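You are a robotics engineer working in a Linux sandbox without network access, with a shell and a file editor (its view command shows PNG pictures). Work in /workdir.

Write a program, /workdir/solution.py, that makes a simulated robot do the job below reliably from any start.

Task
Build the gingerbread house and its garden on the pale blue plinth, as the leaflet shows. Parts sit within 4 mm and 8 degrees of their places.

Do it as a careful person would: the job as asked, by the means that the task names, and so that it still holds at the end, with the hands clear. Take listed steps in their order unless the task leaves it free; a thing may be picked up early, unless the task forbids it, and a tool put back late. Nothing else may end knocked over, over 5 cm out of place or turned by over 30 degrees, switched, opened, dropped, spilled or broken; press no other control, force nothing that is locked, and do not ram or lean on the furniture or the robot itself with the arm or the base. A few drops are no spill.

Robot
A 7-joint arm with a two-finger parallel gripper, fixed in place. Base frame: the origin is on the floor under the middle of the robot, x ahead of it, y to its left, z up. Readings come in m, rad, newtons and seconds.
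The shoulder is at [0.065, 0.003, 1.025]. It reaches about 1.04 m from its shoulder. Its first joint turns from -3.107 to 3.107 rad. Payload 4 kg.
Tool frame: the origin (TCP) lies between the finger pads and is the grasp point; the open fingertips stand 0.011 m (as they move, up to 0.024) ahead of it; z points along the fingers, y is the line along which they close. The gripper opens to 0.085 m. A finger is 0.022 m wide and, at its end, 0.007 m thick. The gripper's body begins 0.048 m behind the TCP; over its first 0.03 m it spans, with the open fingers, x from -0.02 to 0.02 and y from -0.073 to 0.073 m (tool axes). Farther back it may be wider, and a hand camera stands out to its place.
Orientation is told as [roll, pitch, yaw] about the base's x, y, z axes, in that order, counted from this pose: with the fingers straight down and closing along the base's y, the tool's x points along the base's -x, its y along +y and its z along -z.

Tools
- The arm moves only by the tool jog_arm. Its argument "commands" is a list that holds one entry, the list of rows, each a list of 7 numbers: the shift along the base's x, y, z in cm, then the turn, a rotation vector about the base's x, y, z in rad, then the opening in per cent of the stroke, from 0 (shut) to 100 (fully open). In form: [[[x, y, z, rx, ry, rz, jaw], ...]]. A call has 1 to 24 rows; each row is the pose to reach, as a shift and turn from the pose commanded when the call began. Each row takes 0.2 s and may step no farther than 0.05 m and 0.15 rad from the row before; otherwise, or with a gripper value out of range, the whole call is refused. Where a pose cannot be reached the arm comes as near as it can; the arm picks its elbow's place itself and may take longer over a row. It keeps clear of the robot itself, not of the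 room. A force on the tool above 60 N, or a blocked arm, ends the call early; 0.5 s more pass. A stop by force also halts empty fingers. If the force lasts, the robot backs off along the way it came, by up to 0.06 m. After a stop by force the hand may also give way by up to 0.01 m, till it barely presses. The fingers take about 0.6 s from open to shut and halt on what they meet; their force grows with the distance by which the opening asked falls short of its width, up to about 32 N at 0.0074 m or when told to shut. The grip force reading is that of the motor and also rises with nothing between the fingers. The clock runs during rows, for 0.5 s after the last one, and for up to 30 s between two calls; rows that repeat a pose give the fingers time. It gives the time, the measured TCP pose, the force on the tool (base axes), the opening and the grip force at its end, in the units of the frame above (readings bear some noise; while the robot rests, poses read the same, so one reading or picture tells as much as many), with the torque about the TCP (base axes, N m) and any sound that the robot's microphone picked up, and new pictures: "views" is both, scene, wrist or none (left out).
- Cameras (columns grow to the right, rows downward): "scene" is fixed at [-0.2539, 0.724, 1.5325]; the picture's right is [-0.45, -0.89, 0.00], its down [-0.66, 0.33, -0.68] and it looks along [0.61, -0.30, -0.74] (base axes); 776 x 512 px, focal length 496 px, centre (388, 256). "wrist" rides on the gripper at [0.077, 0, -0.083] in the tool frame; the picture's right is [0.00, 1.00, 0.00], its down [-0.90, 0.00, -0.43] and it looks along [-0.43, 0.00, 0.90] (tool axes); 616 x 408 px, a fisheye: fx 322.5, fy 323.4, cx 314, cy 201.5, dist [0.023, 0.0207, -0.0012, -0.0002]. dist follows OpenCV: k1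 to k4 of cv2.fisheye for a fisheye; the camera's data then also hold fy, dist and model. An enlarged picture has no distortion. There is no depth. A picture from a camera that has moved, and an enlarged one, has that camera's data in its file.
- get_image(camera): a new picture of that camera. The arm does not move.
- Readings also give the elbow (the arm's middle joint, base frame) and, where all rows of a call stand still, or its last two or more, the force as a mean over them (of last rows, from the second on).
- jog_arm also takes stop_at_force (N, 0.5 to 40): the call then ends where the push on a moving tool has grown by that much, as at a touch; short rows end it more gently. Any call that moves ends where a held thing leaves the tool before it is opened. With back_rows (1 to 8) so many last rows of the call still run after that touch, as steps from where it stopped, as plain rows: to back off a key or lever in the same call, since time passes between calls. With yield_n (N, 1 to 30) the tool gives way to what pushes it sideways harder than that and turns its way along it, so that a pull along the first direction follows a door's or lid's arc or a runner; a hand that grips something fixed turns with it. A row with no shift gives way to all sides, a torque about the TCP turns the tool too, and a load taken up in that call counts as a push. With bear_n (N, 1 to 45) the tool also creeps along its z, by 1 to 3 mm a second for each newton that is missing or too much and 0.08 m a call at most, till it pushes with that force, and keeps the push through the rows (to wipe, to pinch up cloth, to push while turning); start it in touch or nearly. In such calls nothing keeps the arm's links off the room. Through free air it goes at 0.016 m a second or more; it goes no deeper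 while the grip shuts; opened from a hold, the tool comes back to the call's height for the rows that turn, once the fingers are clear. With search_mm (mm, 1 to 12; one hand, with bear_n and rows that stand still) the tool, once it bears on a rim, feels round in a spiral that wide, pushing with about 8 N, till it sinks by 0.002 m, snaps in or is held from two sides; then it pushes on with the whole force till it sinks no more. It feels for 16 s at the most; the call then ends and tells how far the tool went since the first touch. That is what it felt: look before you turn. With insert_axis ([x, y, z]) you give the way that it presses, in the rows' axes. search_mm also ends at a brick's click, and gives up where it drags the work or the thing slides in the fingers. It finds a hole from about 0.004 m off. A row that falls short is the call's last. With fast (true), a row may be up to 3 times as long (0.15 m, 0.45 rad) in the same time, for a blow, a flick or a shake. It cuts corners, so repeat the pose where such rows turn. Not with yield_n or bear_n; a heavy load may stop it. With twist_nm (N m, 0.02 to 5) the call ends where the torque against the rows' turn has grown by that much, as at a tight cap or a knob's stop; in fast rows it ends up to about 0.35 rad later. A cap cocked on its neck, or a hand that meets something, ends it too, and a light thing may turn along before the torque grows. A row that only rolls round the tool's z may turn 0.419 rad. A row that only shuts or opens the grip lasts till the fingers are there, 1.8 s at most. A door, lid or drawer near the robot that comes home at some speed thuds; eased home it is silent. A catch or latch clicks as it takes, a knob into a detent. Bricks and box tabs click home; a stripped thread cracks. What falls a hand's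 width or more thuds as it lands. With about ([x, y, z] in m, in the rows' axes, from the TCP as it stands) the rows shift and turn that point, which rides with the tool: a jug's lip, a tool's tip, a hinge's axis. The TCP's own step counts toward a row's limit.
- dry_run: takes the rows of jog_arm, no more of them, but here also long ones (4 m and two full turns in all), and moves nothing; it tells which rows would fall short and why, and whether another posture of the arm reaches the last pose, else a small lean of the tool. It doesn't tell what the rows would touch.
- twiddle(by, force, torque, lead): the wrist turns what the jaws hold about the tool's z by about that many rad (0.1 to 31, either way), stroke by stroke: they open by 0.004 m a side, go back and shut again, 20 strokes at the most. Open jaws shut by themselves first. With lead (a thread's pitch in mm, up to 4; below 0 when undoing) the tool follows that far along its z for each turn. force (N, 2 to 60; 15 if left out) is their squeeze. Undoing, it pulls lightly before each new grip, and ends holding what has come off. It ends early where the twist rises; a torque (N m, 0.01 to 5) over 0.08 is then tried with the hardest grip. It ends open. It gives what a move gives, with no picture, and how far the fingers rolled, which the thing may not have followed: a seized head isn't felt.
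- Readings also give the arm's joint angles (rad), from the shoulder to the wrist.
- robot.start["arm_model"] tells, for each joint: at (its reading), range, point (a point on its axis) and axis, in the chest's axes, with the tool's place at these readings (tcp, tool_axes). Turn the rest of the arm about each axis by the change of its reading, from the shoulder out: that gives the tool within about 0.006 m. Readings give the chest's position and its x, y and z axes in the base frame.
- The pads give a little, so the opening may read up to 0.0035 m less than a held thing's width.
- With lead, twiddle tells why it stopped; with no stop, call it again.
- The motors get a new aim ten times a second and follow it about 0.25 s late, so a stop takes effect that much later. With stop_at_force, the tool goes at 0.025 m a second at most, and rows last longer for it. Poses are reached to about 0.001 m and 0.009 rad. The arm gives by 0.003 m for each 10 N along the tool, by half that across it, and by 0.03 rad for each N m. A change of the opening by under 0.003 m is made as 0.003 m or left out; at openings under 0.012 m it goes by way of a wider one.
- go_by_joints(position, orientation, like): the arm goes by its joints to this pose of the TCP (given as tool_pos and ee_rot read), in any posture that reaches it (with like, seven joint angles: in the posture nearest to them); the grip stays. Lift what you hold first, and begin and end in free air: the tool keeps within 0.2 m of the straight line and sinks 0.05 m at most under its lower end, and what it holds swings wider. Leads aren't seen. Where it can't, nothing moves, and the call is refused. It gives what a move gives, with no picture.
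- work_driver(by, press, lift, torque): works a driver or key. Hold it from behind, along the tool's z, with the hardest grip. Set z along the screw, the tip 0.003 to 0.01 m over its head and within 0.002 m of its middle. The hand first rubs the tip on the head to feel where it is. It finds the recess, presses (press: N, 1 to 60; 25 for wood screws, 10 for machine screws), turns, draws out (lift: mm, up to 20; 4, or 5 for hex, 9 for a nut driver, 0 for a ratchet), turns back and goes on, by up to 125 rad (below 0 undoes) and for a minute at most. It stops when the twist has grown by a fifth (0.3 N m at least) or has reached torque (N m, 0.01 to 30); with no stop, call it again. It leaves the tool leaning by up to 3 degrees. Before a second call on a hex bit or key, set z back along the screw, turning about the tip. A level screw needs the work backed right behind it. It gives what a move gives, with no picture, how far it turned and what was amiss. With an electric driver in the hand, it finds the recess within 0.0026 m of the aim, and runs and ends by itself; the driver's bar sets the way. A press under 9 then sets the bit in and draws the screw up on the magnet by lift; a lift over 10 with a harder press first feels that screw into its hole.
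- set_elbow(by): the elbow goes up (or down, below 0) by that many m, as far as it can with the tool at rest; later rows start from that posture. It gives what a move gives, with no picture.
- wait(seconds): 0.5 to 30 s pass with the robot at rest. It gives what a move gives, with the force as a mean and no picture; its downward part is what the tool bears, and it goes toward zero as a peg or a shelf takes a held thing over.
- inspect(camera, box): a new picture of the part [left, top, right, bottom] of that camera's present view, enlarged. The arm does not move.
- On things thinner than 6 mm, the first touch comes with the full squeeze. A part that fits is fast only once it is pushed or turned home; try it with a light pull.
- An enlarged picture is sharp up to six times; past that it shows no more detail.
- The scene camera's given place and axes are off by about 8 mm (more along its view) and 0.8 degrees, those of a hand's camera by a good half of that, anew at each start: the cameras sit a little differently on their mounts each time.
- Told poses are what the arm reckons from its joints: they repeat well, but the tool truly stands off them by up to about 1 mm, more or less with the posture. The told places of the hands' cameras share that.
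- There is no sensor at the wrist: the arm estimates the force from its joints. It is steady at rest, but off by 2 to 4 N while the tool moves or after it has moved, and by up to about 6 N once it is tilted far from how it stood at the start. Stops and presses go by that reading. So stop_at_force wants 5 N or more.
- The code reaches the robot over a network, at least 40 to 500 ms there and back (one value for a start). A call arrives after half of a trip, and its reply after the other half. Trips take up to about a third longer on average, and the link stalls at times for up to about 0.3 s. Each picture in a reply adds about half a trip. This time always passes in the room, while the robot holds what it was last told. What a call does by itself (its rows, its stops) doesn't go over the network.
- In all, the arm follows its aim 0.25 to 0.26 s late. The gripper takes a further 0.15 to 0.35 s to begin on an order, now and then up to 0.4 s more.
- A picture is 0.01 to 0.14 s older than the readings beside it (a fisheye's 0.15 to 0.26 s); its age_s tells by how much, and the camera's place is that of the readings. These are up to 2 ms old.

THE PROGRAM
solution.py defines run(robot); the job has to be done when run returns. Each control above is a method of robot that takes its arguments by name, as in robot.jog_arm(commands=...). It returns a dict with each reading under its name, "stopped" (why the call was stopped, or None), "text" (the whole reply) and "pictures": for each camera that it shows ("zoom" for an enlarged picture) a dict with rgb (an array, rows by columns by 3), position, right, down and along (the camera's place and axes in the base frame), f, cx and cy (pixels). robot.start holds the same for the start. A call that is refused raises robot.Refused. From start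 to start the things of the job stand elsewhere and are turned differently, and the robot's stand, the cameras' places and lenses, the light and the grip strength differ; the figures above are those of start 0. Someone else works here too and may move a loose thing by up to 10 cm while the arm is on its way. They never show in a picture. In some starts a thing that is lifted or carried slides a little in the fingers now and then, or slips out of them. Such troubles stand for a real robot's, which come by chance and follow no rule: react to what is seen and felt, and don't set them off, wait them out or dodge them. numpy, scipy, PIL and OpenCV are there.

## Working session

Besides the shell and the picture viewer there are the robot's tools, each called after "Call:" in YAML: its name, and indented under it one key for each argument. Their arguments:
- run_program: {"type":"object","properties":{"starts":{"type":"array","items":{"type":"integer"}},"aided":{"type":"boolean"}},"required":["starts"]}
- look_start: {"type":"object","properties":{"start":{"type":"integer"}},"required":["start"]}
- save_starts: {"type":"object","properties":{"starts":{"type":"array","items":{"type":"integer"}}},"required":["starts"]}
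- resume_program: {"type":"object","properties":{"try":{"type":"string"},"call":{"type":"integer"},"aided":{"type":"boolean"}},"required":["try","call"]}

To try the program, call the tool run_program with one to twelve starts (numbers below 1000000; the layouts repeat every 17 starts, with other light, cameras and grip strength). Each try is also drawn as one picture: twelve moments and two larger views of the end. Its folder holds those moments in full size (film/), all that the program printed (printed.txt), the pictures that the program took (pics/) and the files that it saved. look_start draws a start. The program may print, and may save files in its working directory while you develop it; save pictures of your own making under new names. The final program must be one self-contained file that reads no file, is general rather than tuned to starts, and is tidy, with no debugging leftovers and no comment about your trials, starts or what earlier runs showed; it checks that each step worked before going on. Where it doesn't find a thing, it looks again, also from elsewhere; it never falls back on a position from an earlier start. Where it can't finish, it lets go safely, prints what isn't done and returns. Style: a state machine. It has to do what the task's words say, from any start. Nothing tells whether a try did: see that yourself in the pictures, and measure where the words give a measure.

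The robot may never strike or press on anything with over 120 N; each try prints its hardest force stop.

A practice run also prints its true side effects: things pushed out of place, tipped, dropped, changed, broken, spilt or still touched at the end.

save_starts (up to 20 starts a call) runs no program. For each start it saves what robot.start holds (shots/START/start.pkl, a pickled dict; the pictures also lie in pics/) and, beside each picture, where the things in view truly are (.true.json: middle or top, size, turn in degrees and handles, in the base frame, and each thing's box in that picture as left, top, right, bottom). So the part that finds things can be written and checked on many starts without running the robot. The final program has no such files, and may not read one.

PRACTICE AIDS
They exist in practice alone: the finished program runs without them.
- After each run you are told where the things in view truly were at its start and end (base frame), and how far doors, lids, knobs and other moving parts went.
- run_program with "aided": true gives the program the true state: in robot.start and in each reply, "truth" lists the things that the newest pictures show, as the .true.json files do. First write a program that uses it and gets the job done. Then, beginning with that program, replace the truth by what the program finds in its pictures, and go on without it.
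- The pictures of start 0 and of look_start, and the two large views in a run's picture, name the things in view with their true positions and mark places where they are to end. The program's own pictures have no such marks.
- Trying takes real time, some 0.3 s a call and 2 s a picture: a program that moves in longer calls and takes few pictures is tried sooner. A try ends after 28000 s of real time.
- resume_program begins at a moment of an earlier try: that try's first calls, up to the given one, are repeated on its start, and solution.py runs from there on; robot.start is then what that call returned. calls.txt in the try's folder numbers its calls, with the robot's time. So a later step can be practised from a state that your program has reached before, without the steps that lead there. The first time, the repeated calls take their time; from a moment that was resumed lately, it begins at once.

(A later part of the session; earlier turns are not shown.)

```bash
cd /workdir; cat src/f_parts.py src/h_plan.py
```

```text
# ---------------------------------------------------------------------------------------------------- the parts

Grasp = collections.namedtuple("Grasp", "pose width squeeze cost")
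Kind = collections.namedtuple("Kind", "shape colour grasps twins rests stages")
TAB_STAGES = (TAB_DEPTH + 4, TAB_DEPTH - 5)


def grasps(width, squeeze, heights, leans=(0,), across=0, offsets=(0,), cost=0.0):
    """Ways to hold a part that is `width` mm wide, with the jaws driven to `squeeze` mm.

    The fingertips reach down to one of the heights, best the first, and the tool leans in the plane of its pads.
    """
    return [Grasp(at(yaw=across) @ at(x=offset, z=height, pitch=lean) @ at(yaw=side, roll=180)
                  @ at(z=-fingertip(width)), width, squeeze,
                  cost + (lean / 30) ** 2 + abs(height - heights[0]) / 5 + abs(offset) / 25)
            for height, lean, offset, side in itertools.product(
                heights, {sign * lean for lean in leans for sign in (1, -1)}, offsets, (0, 180))]


def spins(count):
    return [at(yaw=360 * k / count) for k in range(count)]


def plate_kind(shape, colour, heights, twins=1, stages=TAB_STAGES):
    """Plates break in a hard grip, so the jaws only just close on them."""
    return Kind(shape, colour, grasps(PLATE, 6.3, heights, (0, 12, 22, 32, 42)), spins(twins), [at(roll=90)], stages)


def gumdrop_kind(shape, colour):
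    holds = grasps(18, 16, (14,), (0, 12)) + grasps(18, 16, (16,), (22,)) + grasps(18, 16, (10.5,), (35, 48, 56))
    return Kind(shape, colour, holds, spins(24), [at(), at(pitch=90)], TAB_STAGES)


GUMDROP_DEPTH = 13.0
WALLS, DARK_TREES = plate_kind(WALL, "ginger", (29,), 2), plate_kind(DARK_TREE, "fir", (26, 30))
LIGHT_TREES, FENCES = plate_kind(LIGHT_TREE, "lime", (51.5, 54), 2, (54, 43, 18)), plate_kind(FENCE, "wafer", (6, 10))
CANDIES = Kind(CANDY, "icing", grasps(10, 8.5, (24,), (0, 15, 30, 48)), spins(24), [at(pitch=90)], TAB_STAGES)
PANELS = Kind(PANEL, "ginger", [grasp for across in (0, 45, 90, 135) for grasp in grasps(18, 16, (7.5,), across=across)],
              spins(2), [at()], (10,))
ROLLS = Kind(ROLL, "wafer", grasps(14, 10.5, (-3.5,), (0, 12), offsets=(0, 10, -10, 20, -20, 30, -30)), spins(2), [at()], (10,))
CHIMNEYS = Kind(CHIMNEY, "chocolate", grasps(22, 20.7, (20.5, 24), (0, 15, 45))
                + grasps(36, 34.7, (20.5, 16), (0, 15, 45), 90, cost=0.3), spins(2),
                [at(), at(roll=90), at(pitch=90), at(roll=180)], (23,))


class Part:
    """One part of the house: where the kit offers it and where it belongs, in the kit's frame, and where it is."""

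    def __init__(self, name, kind, goal, home=None):
        self.name, self.kind, self.shape, self.goal, self.home = name, kind, kind.shape, goal, home
        self.pose, self.held, self.done = None, None, False

    @property
    def body(self):
        return Body(self.shape, self.pose)


def parts_in_order():
    """The parts in the order of the leaflet's steps."""
    def racked(x, y):
        return at(x, y, -1, -90)

    def roof(side):
        return at(30, 0, RIDGE_Z, roll=-side * ROOF_SLOPE) @ at(y=side * 33.8)

    return [
        Part("door gable", plate_kind(DOOR_GABLE, "ginger", (63,)), at(-16, 0, 0, -90), racked(55, 235)),
        Part("window gable", plate_kind(WINDOW_GABLE, "ginger", (63,)), at(76, 0, 0, -90), racked(100, 235)),
        Part("right wall", WALLS, at(30, -46.5), racked(55, 360)),
        Part("left wall", WALLS, at(30, 46.5), racked(100, 360)),
        Part("left roof panel", PANELS, roof(1)),
        Part("right roof panel", PANELS, roof(-1)),
        Part("ridge roll", ROLLS, at(30, 0, 99)),
        Part("chimney", CHIMNEYS, at(62, 0, 89, 90)),
        Part("right dark tree half", DARK_TREES, at(40, -106, 0, -90), racked(10, 285)),
        Part("left dark tree half", DARK_TREES, at(40, 106, 0, -90), racked(10, 370)),
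        Part("left light tree half", LIGHT_TREES, at(40, 106), at(-120, -200, MAT_Z, -90)),
        Part("right light tree half", LIGHT_TREES, at(40, -106), at(-120, -285, MAT_Z, -90)),
        Part("door", plate_kind(DOOR, "red", (16, 20), 2), at(-40, -18), racked(10, 200)),
        Part("figure", plate_kind(FIGURE, "ginger", (28, 33)), at(-40, 75, 0, -90), racked(-35, 200)),
        Part("orange gumdrop", gumdrop_kind(ORANGE_GUMDROP, "orange"), at(-42, -70, -GUMDROP_DEPTH)),
        Part("purple gumdrop", gumdrop_kind(PURPLE_GUMDROP, "purple"), at(-42, -108, -GUMDROP_DEPTH)),
        Part("right candy stick", CANDIES, at(-86, -30), racked(-110, 330)),
        Part("left candy stick", CANDIES, at(-86, 30), racked(-110, 380)),
        Part("right fence", FENCES, at(-86, -75, 0, -90), racked(-35, 285)),
        Part("left fence", FENCES, at(-86, 75, 0, -90), racked(-35, 370))]


# The table, the mat, the rack, the candy sticks' stand, the light trees' stands and the roll's cradle.
FIXTURES = [Shape([(corners, "wood") for corners in pieces]) for pieces in (
    [box((-400, 500), 900, (-60, TABLE_Z))], [box((-170, 130), 420, (TABLE_Z, MAT_Z))],
    [box((-55, 120), (165, 410), (MAT_Z, -1))], [box((-130, -90), (310, 400), (MAT_Z, -1))],
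    [box(x, y, (MAT_Z, z)) + [-120, place, 0] for place in (-200, -285) for x, y, z in ((12, 3.5, 8), (10, 21, -11))],
    [box(2.5, 2.5, (MAT_Z, -12)) + [x, y, 0] for x in (-65, -45) for y in (-195, -275)])]


class Bench:
    """What is known of the kit on the table."""

    def __init__(self, kit):
        self.kit, self.parts = kit, parts_in_order()
        self.plinth = Body(PLINTH, kit)
        self.fixtures = [self.plinth] + [Body(shape, kit) for shape in FIXTURES]
        for part in self.parts:
            part.pose = None if part.home is None else kit @ part.home

    def point(self, x, y, z):
        return placed(self.kit, np.array([x, y, z]) * MM)

    def part_bodies(self, but=None):
        return [part.body for part in self.parts if part is not but and part.pose is not None]

    def bodies(self, but=None):
        return self.fixtures + self.part_bodies(but)

    def leaflet(self, behind=()):
        """The space that is left to the leaflet, which leans back behind the mat and behind the given points."""
        foot = max([130, *(placed(inverse(self.kit), point)[0] / MM + 12 for point in behind)])
        return Body(LEAFLET_SPACE, self.kit @ at(foot, 0, TABLE_Z))

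    def ground(self, point):
        """The point on the plinth, the rack, the mat or the table that lies under or over a point."""
        x, y, _ = placed(inverse(self.kit), point)
        shapes = [body.shape for body in self.fixtures[:5]]
        top = max([TABLE_Z * MM] + [shape.high[2] for shape in shapes
                                    if (shape.low[:2] < (x, y)).all() and (shape.high[:2] > (x, y)).all()])
        return placed(self.kit, [x, y, top])

    def sightings(self, part, views, around=None, count=5):
        """The places where the pictures best agree on a patch of the part's colour, over the table or near a point."""
        cell, others = 4 * MM, self.part_bodies(part)
        xs, ys = np.arange(-0.25, 0.28, cell), np.arange(-0.64, 0.64, cell)
        if around is not None:
            xs, ys = (np.arange(-0.16, 0.16, cell) + middle for middle in placed(inverse(self.kit), around)[:2])
        plane, votes, voters = self.kit @ at(z=-7), 0.0, 0.5
        for view in views:
            logs, inside = view.flattened(view.logs, plane, xs, ys)
            free = inside * view.flattened(view.free_of(others), plane, xs, ys)[0]
            votes, voters = votes + free * likeness(logs - view.white, part.kind.colour), voters + free
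        size, grid = np.sort(part.shape.high - part.shape.low), np.stack(np.meshgrid(xs, ys), -1)
        chart = cv2.GaussianBlur(votes / voters, (0, 0), 0.25 * size[1] / cell)
        for _ in range(count):
            strength, place = chart.max(), grid.reshape(-1, 2)[chart.argmax()]
            if strength < 0.06:
                return
            for _ in range(6):
                patch = np.linalg.norm(grid - place, axis=2) < part.shape.radius + 2 * cell
                place = np.average(grid[patch], 0, np.maximum(chart[patch] - 0.4 * strength, 1e-9))
            chart[patch | (chart == strength)] = 0
            yield self.ground(placed(plane, [*place, 0]))

    def resting_fit(self, part, views, place):
        """The best fit of the part at rest near a place, in any of the ways that it can lie, and its merit."""
        others, shape = self.bodies(part), part.shape
        views = [view for view in views if view.sees(place[None] + 10 * MM * UP, others)[0]]
        views = sorted(views, key=lambda view: np.linalg.norm(view.eye - place) / view.focal[0])[:5]
        steps = np.linspace(-1, 1, 5) * max(7 * MM, 0.2 * shape.radius)
        shifts = np.array(list(itertools.product(steps, steps, [0])))
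        best = 0.0, None
        for rest in part.kind.rests if views else ():
            middle, lowest = placed(rest, shape.middle), placed(rest, shape.corners)[:, 2].min()
            poses = [frame(place) @ spin @ frame([-middle[0], -middle[1], -lowest]) @ rest for spin in spins(24)]
            scores = np.array([agreement(Body(shape, pose), views, (), shifts) for pose in poses])
            for spin in np.argsort(-scores.max(1))[:3]:
                start = Body(shape, shifted(poses[spin], shifts[scores[spin].argmax()]))
                result = self.refit(start, views, others, 3.5)
                merit = result.quality * agreement(Body(shape, result.pose), views, others)[0]
                if merit > best[0]:
                    best = merit, result.pose
        return best

    @staticmethod
    def refit(body, views, others, mm):
        """Fits a part that rests on the table, and may lie so many mm from where it is thought to be."""
        prior = spread(mm, mm, min(mm, 2), 3.5, 3.5, 2 * mm)
        result = fit(body, views, prior, others, frame(body.middle))
        return result._replace(pose=levelled(body.shape, result.pose))

    def locate(self, part, views, around=None):
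        """Finds a part in the pictures; tells whether it did."""
        merit, pose = max([(0.0, None)] + [self.resting_fit(part, views, place)
                                           for place in self.sightings(part, views, around)], key=lambda pair: pair[0])
        part.pose = pose if merit > 0.3 else None
        return part.pose is not None


# ---------------------------------------------------------------------------------------------------- planning

ROOMY, TIGHT = 8 * MM, 0.6 * MM
Pick = collections.namedtuple("Pick", "cost tool opening")
Place = collections.namedtuple("Place", "cost goal route retreat opening")
Plan = collections.namedtuple("Plan", "cost grasp pick place stages final")


def crowding(movers, bodies):
    """A cost that grows as the movers come near the bodies, and is prohibitive where they touch."""
    distances = gaps(movers, bodies, ROOMY)
    return 3 * ((1 - distances / ROOMY) ** 2).sum() + 100 * (distances.min() < TIGHT)


def cheapest(options, bound=100.0):
    """The cheapest outcome under a bound; each option is a least cost and a function that works out the rest."""
    best = None
    for least, work_out in sorted(options, key=lambda option: option[0]):
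        if least >= bound:
            break
        outcome = work_out(least)
        if outcome is not None and outcome.cost < bound:
            best, bound = outcome, outcome.cost
    return best


class Planner:
    """Chooses grasps, ways and viewpoints that the arm reaches and that keep the hand off everything else."""

    def __init__(self, arm, cameras, bench):
        self.arm, self.cameras, self.bench = arm, cameras, bench

    def strain(self, tool):
        """A cost that grows as the joints come near their limits, at a pose and over it."""
        slack = min(self.arm.slack(tool), self.arm.slack(shifted(tool, 0.08 * UP)))
        return 100 if slack < 0.08 else 6 * max(0.0, 0.45 - slack)

    def pick(self, part, grasp, bound):
        """The best way to come down on a part with a grasp."""
        bodies = self.bench.bodies(part) + [self.bench.leaflet(placed(part.pose, part.shape.corners))]

        def work_out(tool, opening, least):
            hands = [Body(hand(opening), shifted(tool, height * MM * UP)) for height in (0, 15, 35, 60)]
            return Pick(least + crowding(hands, bodies), tool, opening)

        tools = [part.pose @ twin @ grasp.pose for twin in part.kind.twins]
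        return cheapest([(self.strain(tool) + 30 * tool[2, 1] ** 2 + extra,
                          functools.partial(work_out, tool, round(grasp.width + play)))
                         for tool in tools for play, extra in ((13, 0), (7, 0.5))], bound)

    def routes(self, goal, height):
        """Ways for a part to get over its goal: straight, from the front, or twisted between its neighbours."""
        entry, front = goal @ at(z=height), -45 * MM * self.bench.kit[:3, 0]
        return [(0.0, [entry @ at(z=25), entry]),
                (0.8, [shifted(entry, front + 20 * MM * UP), shifted(entry, front), entry]),
                *[(0.8, [entry @ at(z=60, yaw=twist), entry @ at(yaw=twist), entry]) for twist in (25, -25)]]

    def place(self, part, grasp, goal, height, bound):
        """The best way to bring a part to a goal with a grasp, and to leave it there."""
        bodies = self.bench.bodies(part) + [self.bench.leaflet()]
        opening = round(grasp.width + 9)

        def bring(goal, route, least):
            poses = [*route[:-1], *[shifted(route[0], rise * MM * UP) for rise in (25, 50)]]
            hands = [Body(hand(round(grasp.width)), pose @ grasp.pose) for pose in route + poses[-2:]]
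            unseen = 1 - self.visible(part, route[-1], route[-1] @ grasp.pose)
            cost = crowding(hands, bodies) + crowding([Body(part.shape, pose) for pose in poses], bodies)
            return Place(least + cost + 3 * unseen, goal, route, None, opening)

        def leave(place, retreat, least):
            tool = place.goal @ grasp.pose
            hands = [Body(hand(opening), shifted(tool, retreat * share + rise * MM * UP))
                     for share, rise in ((0, 0), (0.3, 0), (0.6, 0), (1, 0), (1, 25), (1, 50))]
            return place._replace(cost=least + crowding(hands, bodies), retreat=retreat)

        def work_out(goal, least):
            tool = goal @ grasp.pose
            if gaps([Body(hand(opening), tool)], bodies, ROOMY).min() < TIGHT:
                return None
            place = cheapest([(least + extra + self.strain(route[0] @ grasp.pose) / 2, functools.partial(bring, goal, route))
                              for extra, route in self.routes(goal, height)], bound)
            ways = [goal[:3, 2], -tool[:3, 2], -self.bench.kit[:3, 0]]
            return place and cheapest([(place.cost + 0.1 * rank, functools.partial(leave, place, way * 45 * MM))
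                                       for rank, way in enumerate(ways) if abs(way @ tool[:3, 1]) < 0.05], bound)

        goals = [goal @ twin for twin in part.kind.twins]
        return cheapest([(self.strain(goal @ grasp.pose), functools.partial(work_out, goal)) for goal in goals], bound)

    def visible(self, part, pose, tool):
        """The share of a part at a pose that the rest of the kit leaves open to the wrist camera."""
        points = placed(pose, part.shape.cloud[::len(part.shape.cloud) // 40 + 1])
        eye = (tool @ self.cameras.mount)[:3, 3]
        return 1 - np.any([body.hides(points, eye) for body in self.bench.part_bodies(part)], 0).mean()

    def transfer(self, part, goal, stages, final):
        """The best plan for taking a part to a goal, or None."""
        def work_out(grasp, least):
            pick = self.pick(part, grasp, 100 - least)
            place = pick and self.place(part, grasp, goal, stages[0], 100 - least - pick.cost)
            return place and Plan(least + pick.cost + place.cost, grasp, pick, place, stages, final)

        return cheapest([(grasp.cost, functools.partial(work_out, grasp)) for grasp in part.kind.grasps])

    def plan(self, part):
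        """A plan that takes a part to its place or, failing that, sets it down handier on a free spot of the mat."""
        plan = self.transfer(part, self.bench.kit @ part.goal, part.kind.stages, True)
        spots = [self.bench.point(x, y, MAT_Z) for x, y in ((30, -260), (30, -360), (-138, 90), (-138, -90), (-115, 230))]
        spot = max(spots, key=lambda point: min(0.09, *(np.linalg.norm(body.middle - point) - body.shape.radius
                                                        for body in self.bench.part_bodies(part))))
        for rest in part.kind.rests:
            if plan is None and abs(rest[2, :3] @ part.pose[2, :3]) < 0.8:
                lowest = placed(rest, part.shape.corners)[:, 2].min()
                plan = self.transfer(part, frame(spot - lowest * UP, self.bench.kit[:3, :3]) @ rest, (12,), False)
        return plan

    def viewpoints(self, target, distance, count, part=None):
        """Tool poses from which the wrist camera sees a point from well different directions."""
        bodies, options = self.bench.bodies(), []
        for heading, tilt in itertools.product(np.arange(0, 360, 20) * DEG, (0.1, 0.35, 0.6, 0.8)):
            tool = self.cameras.tool_for(target, distance, heading, tilt)
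            if self.arm.slack(tool) > 0.15:
                options.append((abs(tilt - 0.4), unit(target - (tool @ self.cameras.mount)[:3, 3]), tool))
        Viewpoint = collections.namedtuple("Viewpoint", "cost sight tool")

        def work_out(sight, tool, least):
            room = gaps([Body(hand(round(self.arm.opening)), tool)], [*bodies, self.bench.leaflet([target])], 0.02)
            unseen = 0 if part is None else 1 - self.visible(part, part.pose, tool)
            return Viewpoint(least + 4 * unseen + 100 * (room.min() < 0.02), sight, tool)

        chosen, joints = [], self.arm.joints
        for _ in range(count):
            best = cheapest([(cost + 0.15 * np.abs(self.arm.joints_for(tool) - joints).max()
                              + sum(4 * max(0.0, 0.65 - np.linalg.norm(sight - other.sight)) for other in chosen),
                              functools.partial(work_out, sight, tool)) for cost, sight, tool in options])
            if best is not None:
                chosen.append(best)
                joints = self.arm.joints_for(best.tool)
        return [viewpoint.tool for viewpoint in chosen]

    def level_for(self, goal, carried):
        """The lowest height at which the hand, with what it carries, gets from where it is to over a goal."""
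        start, bodies = self.arm.aim, self.bench.bodies(carried)
        shapes = [(hand(round(self.arm.opening)), np.eye(4))]
        if carried is not None:
            shapes.append((carried.shape, carried.held))
        lowest = max(start[2, 3], goal[2, 3])
        for level in lowest + np.arange(0, 0.2, 0.01):
            ends = [shifted(end, (level - end[2, 3]) * UP) for end in (start, goal)]
            movers = (([Body(shape, tool @ offset) for shape, offset in shapes]) for tool in self.arm.course(*ends)[:-1])
            if all(gaps(mover, bodies, 0.014).min() >= 0.014 for mover in movers):
                break
        return level
```

```bash
cd /workdir; cat src/i_builder.py; cat dev/t16.py dev/ld.py dev/lg.py
```

```text
# ---------------------------------------------------------------------------------------------------- the job

PLINTH_TOP = np.array(list(itertools.product(range(-95, 96, 10), range(-130, 131, 10), [0]))) * MM
GENTLY = {"speed": 0.025, "stop_at_force": 12}
MOST_ATTEMPTS = 5


class Builder:
    """The state machine.  Each state is a method that does one step, checks it, and returns the next state."""

    def __init__(self, robot):
        self.robot = robot
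        self.arm = Arm(robot)
        self.cameras = Cameras(robot, self.arm)
        self.kit = self.bench = self.planner = None
        self.part = self.plan = None
        self.holding, self.drift = False, np.eye(4)
        self.attempts, self.tries = collections.Counter(), collections.Counter()

    def run(self):
        state = self.find_kit
        while state is not None:
            try:
                state = state()
            except (Stopped, self.robot.Refused) as trouble:
                state = functools.partial(self.recover, trouble)

    def again(self, what, most):
        """Counts one more try at something, and tells whether that is still allowed."""
        self.tries[what] += 1
        return self.tries[what] <= most

    # ------------------------------------------------------------------------------------------------ helpers

    def heading_of(self, point):
        x, y, _ = point - self.arm.shoulder
        return math.atan2(y, x)

    def stand_by(self, heading):
        """Brings the tool high over the table, toward a heading, with the elbow up."""
        side = -math.copysign(1, self.arm.joints[6])
        for reach, twist in itertools.product((0.44, 0.5), (1.2, 0.6, 2.0, -1.2)):
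            goal = frame(self.arm.shoulder + [reach * math.cos(heading), reach * math.sin(heading), 0.03],
                         turn(UP * (heading + side * twist)) @ DOWN)
            with contextlib.suppress(self.robot.Refused):
                return self.arm.swing(goal)
        return self.arm.travel(goal)

    def go(self, goal):
        """Takes the hand up, across and down to a pose, clear of everything."""
        level = self.planner.level_for(goal, self.part if self.holding else None)
        if level > self.arm.aim[2, 3] + 2 * MM:
            self.arm.move(shifted(self.arm.aim, (level - self.arm.aim[2, 3]) * UP))
        self.arm.travel(shifted(goal, (level - goal[2, 3]) * UP))
        if level > goal[2, 3] + 0.1 * MM:
            self.arm.move(goal)

    def balance(self, camera, views):
        """Takes the plinth's blue as the reference for a camera's colours."""
        points, bodies = placed(self.kit, PLINTH_TOP), self.bench.part_bodies() if self.bench else ()
        pixels = [view.project(points[view.sees(points, bodies)]) for view in views]
        logs = [view.sample(view.logs, seen[None])[0] for view, seen in zip(views, pixels) if len(seen)]
        self.cameras.whites[camera] = np.median(np.vstack(logs), 0)
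        for view in views:
            view.white = self.cameras.whites[camera]

    def look_around(self, target, distance, count, part=None):
        """Wrist pictures of a point from several sides; enlarged ones if they are of a part."""
        views = []
        for tool in self.planner.viewpoints(target, distance, count, part):
            self.go(tool)
            self.arm.rest()
            views.append(self.cameras.whole("wrist") if part is None else self.close_up("wrist", part.body, 0.02))
        return views

    def close_up(self, camera, body, margin=0.008):
        corners = box(*zip(body.shape.low - margin, body.shape.high + margin))
        return self.cameras.close_up(camera, placed(body.pose, corners))

    def merit(self, result, views):
        """How well a fit of the present part is borne out by both edges and colours."""
        return result.quality * agreement(Body(self.part.shape, result.pose), views, self.bench.bodies(self.part))[0]

    # ------------------------------------------------------------------------------------------------ getting ready

    def find_kit(self):
        """Finds the plinth roughly, in the scene camera's picture or else in the wrist camera's."""
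        heading = self.heading_of(self.arm.pose[:3, 3])
        for camera, change in (("scene", None), ("scene", 0.8), ("wrist", None), ("scene", -0.8), ("wrist", None)):
            if change is not None:
                self.stand_by(heading + change)
            result = find_plinth(self.cameras.whole(camera), self.arm.shoulder, range(0, 360, 5))
            if result.quality > 0.68:
                self.kit = result.pose
                return self.calibrate
        return self.finish

    def calibrate(self):
        """Looks at the plinth from five sides, to learn just where it is and how the wrist camera sits."""
        self.stand_by(self.heading_of(self.arm.pose[:3, 3]))
        side, tools, views, plinths = -math.copysign(1, self.arm.joints[6]), [], [], []
        for heading, tilt in ((90, 0.15), (70, 0.7), (180, 0.3), (-90, 0.15), (-70, 0.7)):
            middle = self.kit[:3, 3]
            self.arm.travel(self.cameras.tool_for(middle, 0.29, self.heading_of(middle) + side * heading * DEG, tilt))
            self.arm.rest()
            view = self.cameras.whole("wrist")
            result = fit(Body(PLINTH, self.kit), [view], spread(6, 6, 6, 1, 1, 1))
            if result.quality < 0.68:
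                yaw = round(math.atan2(self.kit[1, 0], self.kit[0, 0]) / DEG)
                result = find_plinth(view, self.arm.shoulder, (yaw - 3, yaw, yaw + 3))
            result = fit(Body(PLINTH, result.pose), [view], spread(2, 2, 2, 0.7, 0.7, 0.7))
            if result.quality > 0.68:
                self.kit = result.pose
                tools.append(view.pose @ inverse(self.cameras.mount))
                views.append(view)
                plinths.append(result.pose)
        error, self.kit, residual = calibrate(tools, views, plinths, self.cameras.mount) if len(views) > 3 else (None, None, 1)
        if residual > 1 * MM:
            return self.find_kit if self.again("calibration", 2) else self.finish
        self.cameras.errors["wrist"] = error
        for view in views:
            view.pose = view.pose @ error
        self.balance("wrist", views)
        self.bench = Bench(self.kit)
        self.planner = Planner(self.arm, self.cameras, self.bench)
        return functools.partial(self.survey, views)

    def register_scene(self):
        """Learns from the plinth how the scene camera sits, if it now has a good view of it."""
        view = self.close_up("scene", self.bench.plinth, 0.025)
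        bodies, top = self.bench.part_bodies(), placed(self.kit, PLINTH_TOP)
        yaw = round(math.atan2(self.kit[1, 0], self.kit[0, 0]) / DEG)
        result = find_plinth(view, self.arm.shoulder, (yaw - 3, yaw, yaw + 3))
        result = fit(Body(PLINTH, result.pose), [view], spread(2, 2, 4, 0.7, 0.7, 0.7))
        correction = self.kit @ inverse(result.pose)
        view.pose, told = correction @ view.pose, view.pose
        if result.quality > 0.65 and view.sees(top, bodies).mean() > 0.75:
            self.cameras.errors["scene"] = self.cameras.errors["scene"] @ inverse(told) @ view.pose
            self.balance("scene", [view])

    def survey(self, views=()):
        """Looks over the whole table for the parts that lie loose."""
        views = list(views)
        for side in (1, -1):
            views += self.look_around(self.bench.point(0, side * 330, MAT_Z), 0.38, 2)
            if self.cameras.whites["scene"] is None:
                self.register_scene()
            if self.cameras.whites["scene"] is not None:
                views.append(self.cameras.close_up("scene", placed(self.kit, box(210, 230, 20) * MM - [0, side * 0.3, 0])))
        for part in self.bench.parts:
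            if part.pose is None:
                self.bench.locate(part, views)
        return self.choose

    # ------------------------------------------------------------------------------------------------ one part

    def choose(self):
        """Takes up the first part that is not in its place yet."""
        self.part = next((part for part in self.bench.parts if not part.done), None)
        if self.part is None:
            return self.review
        self.attempts[self.part.name] += 1
        if self.attempts[self.part.name] > MOST_ATTEMPTS:
            return self.finish
        self.tries = collections.Counter(review=self.tries["review"])
        if self.part.pose is None:
            return self.search
        return self.reach if self.part.home is not None and self.attempts[self.part.name] == 1 else self.examine

    def search(self, around=None):
        """Looks for the part near a point, and then all over the table."""
        self.part.pose = None
        if around is not None:
            around = self.bench.ground(around)
            if self.bench.locate(self.part, self.look_around(around, 0.3, 3), around):
                return self.examine
        views = [view for x, y in ((0, -380), (0, -130), (0, 130), (0, 380))
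                 for view in self.look_around(self.bench.point(x, y, MAT_Z), 0.34, 2)]
        return self.examine if self.bench.locate(self.part, views) else self.choose

    def examine(self):
        """Measures the part from close by, from two sides."""
        part, place = self.part, self.part.body.middle
        views = self.look_around(place, 0.2, 2, part)
        result = self.bench.refit(part.body, views, self.bench.bodies(part), 2.5)
        merit, pose = self.merit(result, views), result.pose
        if merit < 0.4:
            merit, pose = max((merit, pose), self.bench.resting_fit(part, views, self.bench.ground(place)),
                              key=lambda pair: pair[0])
        if merit < 0.3:
            return functools.partial(self.search, place) if self.again("search", 3) else self.choose
        part.pose = pose
        return self.reach

    def sight_part(self):
        """Measures the part under the hand again; tells whether it is still there."""
        part = self.part
        self.arm.rest()
        view = self.close_up("wrist", part.body)
        result = fit(part.body, [view], spread(1.2, 1.2, 0.4, 1, 1, 2), self.bench.bodies(part), frame(part.body.middle))
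        if self.merit(result, [view]) < 0.2:
            return False
        part.pose = result.pose
        return True

    def reach(self):
        """Plans the part's move, and brings the open fingers down on both sides of it."""
        part = self.part
        self.plan = self.planner.plan(part)
        if self.plan is None:
            return self.choose
        pick = self.plan.pick
        hold = inverse(part.pose) @ pick.tool
        self.arm.opening = pick.opening
        self.go(shifted(pick.tool, 45 * MM * UP))
        if not self.sight_part():
            return self.examine if self.again("reach", 3) else self.choose
        self.arm.move(shifted(part.pose @ hold, 32 * MM * UP), part.pose @ hold, **GENTLY)
        if not self.sight_part():
            self.arm.move(shifted(self.arm.aim, 50 * MM * UP))
            return self.examine if self.again("reach", 3) else self.choose
        return self.grip

    def grip(self):
        """Closes the fingers on the part and lifts it."""
        part, grasp = self.part, self.plan.grasp
        self.arm.grip(grasp.squeeze)
        if self.arm.squeeze < 0.8:
            return self.let_go
        held = inverse(self.arm.pose) @ part.pose
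        twins = [inverse(grasp.pose) @ inverse(twin) for twin in part.kind.twins]
        nearest = min(range(len(twins)), key=lambda k: np.linalg.norm(turn_of((inverse(twins[k]) @ held)[:3, :3])))
        part.held = held @ part.kind.twins[nearest]
        self.holding = True
        self.arm.move(shifted(self.arm.aim, 32 * MM * UP), **GENTLY)
        return self.carry

    def carry(self):
        """Carries the part to where its way into its place begins."""
        self.go(self.plan.place.route[0] @ inverse(self.part.held))
        return self.approach

    def sight_held(self):
        """Measures the part in the hand, and the hand over the plinth; tells whether the part is still held."""
        part, arm = self.part, self.arm
        arm.rest()
        if arm.squeeze < 0.5:
            return False
        others, whole = self.bench.bodies(part), self.cameras.whole("wrist")
        part.pose = self.drift @ arm.pose @ part.held
        result = fit(self.bench.plinth, [whole], spread(0.7, 0.7, 0.7, 0.1, 0.1, 0.2), self.bench.part_bodies())
        self.drift = self.kit @ inverse(result.pose) if result.quality > 0.4 else np.eye(4)
        tool = self.drift @ arm.pose
        body = Body(part.shape, tool @ part.held)
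        views = [self.close_up("wrist", body)]
        views[0].pose = self.drift @ views[0].pose
        if self.cameras.whites["scene"] is not None:
            views.append(self.close_up("scene", body))
        for view in views:
            view.blockers[0].pose = tool
        pads = tool @ at(z=fingertip(self.plan.grasp.width) - 8)
        for scale in (1, 3):
            result = fit(body, views, spread(1.5 * scale, 0.4, 1.5 * scale, 0.7, 2.5 * scale, 1.2), others, pads)
            if self.merit(result, views) > 0.25:
                part.pose, part.held = result.pose, inverse(tool) @ result.pose
                return True
        return arm.squeeze > 0.8

    def tool_at(self, pose):
        """The pose to tell the arm for the held part to be at a pose."""
        return inverse(self.drift) @ pose @ inverse(self.part.held)

    def approach(self):
        """Brings the part right over its place."""
        if not self.sight_held():
            return self.lost
        for pose in self.plan.place.route:
            self.arm.move(self.tool_at(pose), speed=0.06, stop_at_force=12)
        return self.align

    def align(self):
        """Measures the part over its place until it stands true."""
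        if not self.sight_held():
            return self.lost
        entry = self.plan.place.route[-1]
        miss = motion_of(inverse(entry) @ self.part.pose)
        if (np.linalg.norm(miss[:2]) > 1.2 * MM or np.linalg.norm(miss[3:]) > 2 * DEG) and self.again("align", 6):
            self.arm.move(self.tool_at(entry), **GENTLY)
            return self.align
        return self.insert

    def insert(self):
        """Lets the part down by stages, checking at each that it has gone in and not stayed on a rim."""
        goal, stages = self.plan.place.goal, self.plan.stages
        self.arm.move(self.tool_at(goal @ at(z=stages[0] - 1.5)), **GENTLY)
        for height in stages[1:]:
            self.arm.move(self.tool_at(goal @ at(z=height)), speed=0.012, stop_at_force=12)
            if not self.sight_held():
                return self.lost
            if (inverse(goal) @ self.part.pose)[2, 3] > (height + 2.2) * MM:
                return self.withdraw
        self.arm.move(self.tool_at(goal), speed=0.012, stop_at_force=12)
        return self.release

    def withdraw(self):
        """Lifts a part that did not go in, for another try."""
        goal = self.plan.place.goal
        rise = self.plan.stages[0] * MM - (inverse(goal) @ self.drift @ self.arm.pose @ self.part.held)[2, 3]
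        self.arm.move(shifted(self.arm.aim, goal[:3, 2] * (rise + 1 * MM)), speed=0.03)
        return self.align if self.again("insert", 5) else self.release

    def release(self):
        """Opens the fingers and draws them off the part."""
        place = self.plan.place
        self.part.pose = self.drift @ self.arm.pose @ self.part.held
        self.holding = False
        self.arm.grip(place.opening)
        self.arm.move(shifted(self.arm.aim, place.retreat), speed=0.05, stop_at_force=12)
        return self.check if self.plan.final else self.examine

    def sits_right(self, part):
        """Whether a part is well within what the task allows of its place."""
        goal = self.kit @ part.goal
        miss = np.linalg.norm(part.body.middle - placed(goal, part.shape.middle))
        axes = [0] if part.shape is ROLL else [2] if len(part.kind.twins) > 2 else [0, 2]
        return miss < 3 * MM and all(abs(goal[:3, axis] @ part.pose[:3, axis]) > math.cos(6 * DEG) for axis in axes)

    def check(self):
        """Looks whether the part has stayed in its place."""
        part = self.part
        self.arm.rest()
        views = [self.close_up("wrist", part.body)]
        if self.cameras.whites["scene"] is not None:
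            views.append(self.close_up("scene", part.body))
        for _ in range(2):
            result = fit(part.body, views, spread(1.2, 1.2, 1.5, 2, 2, 2), self.bench.bodies(part))
            part.pose = result.pose
            part.done = self.merit(result, views) > 0.25 and self.sits_right(part)
            if part.done:
                break
            views = self.look_around(part.body.middle, 0.2, 2, part)
        return self.choose

    # ------------------------------------------------------------------------------------------------ trouble

    def let_go(self):
        """Opens the fingers where they are and lifts them clear."""
        self.holding = False
        self.arm.grip(self.plan.pick.opening)
        self.arm.move(shifted(self.arm.aim, 50 * MM * UP))
        return self.choose

    def lost(self):
        """The part has left the fingers."""
        print(f"the {self.part.name} has left the fingers")
        self.holding, place = False, self.arm.pose[:3, 3]
        self.arm.grip(self.plan.pick.opening)
        self.arm.move(shifted(self.arm.aim, 50 * MM * UP))
        return functools.partial(self.search, place)

    def recover(self, trouble):
        """After a move that ended early: backs off, and goes on from what the hand then holds."""
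        print(f"stopped: {trouble}")
        if not self.again("recovery", 6) or self.bench is None:
            return self.finish
        self.arm.move(shifted(self.arm.aim, 15 * MM * UP), speed=0.04)
        if not self.holding:
            self.arm.move(shifted(self.arm.aim, 40 * MM * UP))
            return self.choose
        return self.carry if self.arm.squeeze > 0.8 else self.lost

    # ------------------------------------------------------------------------------------------------ the end

    def review(self):
        return self.finish

    def finish(self):
        """Leaves the hand empty and clear of the house, and tells what is not done."""
        with contextlib.suppress(Stopped, self.robot.Refused):
            if self.bench is not None:
                self.go(self.planner.viewpoints(self.bench.point(-60, -250, 0), 0.36, 1)[0])
        missing = [part.name for part in (self.bench.parts if self.bench else parts_in_order()) if not part.done]
        print(f"not done: {', '.join(missing)}" if missing else "the house and its garden are built")


def run(robot):
    Builder(robot).run()
from lg import *
import time
SS=[int(a) for a in sys.argv[1:]]
for s in SS:
    cache=f'/workdir/dev/loose{s}.pkl'
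    if not os.path.exists(cache):
        kit,V,B=balanced(surveys()[s]);b=Bench(kit)
        for p in b.parts:
            if p.home is None: b.locate(p,V)
        pickle.dump((kit,[p.pose for p in b.parts]),open(cache,'wb'))
    kit,poses=pickle.load(open(cache,'rb'));b=Bench(kit)
    for p,q in zip(b.parts,poses): p.pose=q
    class R: start=pickle.load(open(f'/workdir/shots/{s%17}/start.pkl','rb'))
    a=Arm(R);c=Cameras(R,a);pl=Planner(a,c,b);print('start',s)
    for p in b.parts:
      for k in range(3):
        t=time.time();P=pl.plan(p)
        if P is None: print(p.name,'NONE');break
        T=inverse(kit)@P.place.goal@P.grasp.pose;K=inverse(kit)@P.pick.tool
        if len(SS)==1 or P.cost>6 or not P.final: print(f"{p.name[:16]:16} {P.cost:.1f} g{P.grasp.cost:.1f} pk{P.pick.cost:.1f} pl{P.place.cost:.1f} open{P.pick.opening} z{K[:3,2].round(1)} x{K[:3,0].round(1)} -> z{T[:3,2].round(1)} x{T[:3,0].round(1)} route{len(P.place.route)} ret{(kit[:3,:3].T@P.place.retreat/.045).round(1)} {P.final} {time.time()-t:.1f}s")
        p.pose=P.place.goal
        if P.final: break
import glob,json,sys,os,pickle
_src=''.join(open(f).read() for f in sorted(glob.glob('/workdir/src/[a-y]_*.py')))
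open('/workdir/dev/_all.py','w').write(_src)
from _all import *
def pic(f):
    c=json.load(open(f.replace('.png','.json')));c['rgb']=cv2.imread(f)[:,:,::-1].copy();return c
def save(f,ims,cols=3,scale=1):
    if scale!=1: ims=[cv2.resize(i,None,fx=scale,fy=scale,interpolation=cv2.INTER_AREA if scale<1 else cv2.INTER_CUBIC) for i in ims]
    W=max(i.shape[1] for i in ims);H=max(i.shape[0] for i in ims);M=np.zeros((H*((len(ims)+cols-1)//cols),W*min(cols,len(ims)),3),np.uint8)
    for k,i in enumerate(ims): M[(k//cols)*H:(k//cols)*H+i.shape[0],(k%cols)*W:(k%cols)*W+i.shape[1]]=i
    cv2.imwrite('/workdir/pics/'+f,M[:,:,::-1])
def draw(view,bodies,im=None,col=(0,255,255),others=(),s=1):
    if im is None: im=view.rgb.copy() if s==1 else cv2.resize(view.rgb,None,fx=s,fy=s,interpolation=cv2.INTER_CUBIC)
    for b in bodies:
        P,T,n1,n2,out,L,c=b.shape.edges;R=b.pose[:3,:3];P=placed(b.pose,P);e=view.eye-P
        f1=((n1@R.T)*e).sum(1)>0;f2=((n2@R.T)*e).sum(1)>0;d=(n1*n2).sum(1)
        k=(f1!=f2)|(f1&f2&((d<.85)|(d>.9999)));k&=view.sees(P,[*bodies,*others])
        for p,t,l in zip(P[k],T[k]@R.T,L[k]):
            u=((view.project([p-t*l*.3,p+t*l*.3])+.5)*s-.5)*16
            cv2.line(im,tuple(u[0].astype(int)),tuple(u[1].astype(int)),col,1,cv2.LINE_AA,4)
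    return im
np.set_printoptions(suppress=True,linewidth=200)
from ld import *
def mkview(d):
    v=View.__new__(View); v.rgb=cv2.imdecode(d['png'],1); v.pose=d['pose'];v.focal=d['focal'];v.centre=d['centre'];v.fisheye=d['fisheye']
    v.size=np.array(v.rgb.shape[1::-1]);v.white=d.get('white');v.matches={};v.tag=d['tag'];v.tool=d['tool'];v.width=d['width']
    v.scene=np.linalg.norm(v.pose[:3,3]-d['tool'][:3,3])>.13
    v.blockers=[Body(hand(round(d['width']),bool(v.scene)),d['tool'])]
    if v.scene:
        a=Arm.__new__(Arm);a.shoulder=np.array([.06,0,1.025]);a.elbow=d['elbow'];a.pose=d['tool'];v.blockers+=a.links()
    return v
def survey(folder):
    L=pickle.load(open(folder+'/log.pkl','rb'));V=[mkview(d) for d in L['views']]
    for v in V:
        if v.tag=='cal': v.pose=v.pose@L['err']
    return L['kit'],V
def surveys():
    return {int(f.split('start')[1]):f for f in sorted(glob.glob('/workdir/runs/01[2-4]_start*'))}
RACKED=[(DOOR_GABLE,55,235,-1),(WINDOW_GABLE,100,235,-1),(WALL,55,360,-1),(WALL,100,360,-1),(DARK_TREE,10,285,-1),(DARK_TREE,10,370,-1),(DOOR,10,200,-1),(FIGURE,-35,200,-1),(FENCE,-35,285,-1),(FENCE,-35,370,-1),(CANDY,-110,380,-1),(CANDY,-110,330,-1),(LIGHT_TREE,-120,-200,-17),(LIGHT_TREE,-120,-285,-17)]
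def racked(kit): return [Body(s,kit@at(x,y,z,-90)) for s,x,y,z in RACKED]
KIT12=frame([.5,.12,.743]); ERR12=motion(np.array([-.7,-3.6,5,-2,-5,-3])*MM)
def old(run,n):
    f=glob.glob(f'/workdir/runs/{run:03d}_start12/pics/{n:03d}_*.png')[0]; v=View(pic(f))
    v.scene=v.rgb.shape[1]==776
    if not v.scene: v.pose=v.pose@ERR12
    return v
def balanced(f):
    kit,V=survey(f);B=racked(kit);PL=Body(PLINTH,kit)
    sc=[v for v in V if v.scene]
    g=placed(kit,np.array(list(itertools.product(range(-100,101,10),range(-130,131,10),[0])))*MM)
    def white(vs): return np.median(np.vstack([v.sample(v.logs,v.project(g[v.sees(g,B)])[None])[0] for v in vs]),0)
    w=white([v for v in V if v.tag=='cal'])
    for v in V: v.white=w
    w=white(sc[-1:])
    for v in sc: v.white=w
    r=fit(PL,sc[-1:],spread(20,20,20,1,1,1),B);r=fit(Body(PLINTH,r.pose),sc[-1:],spread(3,3,3,1,1,1),B)
    for v in sc: v.pose=kit@inverse(r.pose)@v.pose
    w=white(sc[-1:])
    for v in sc: v.white=w
    return kit,V,B
```

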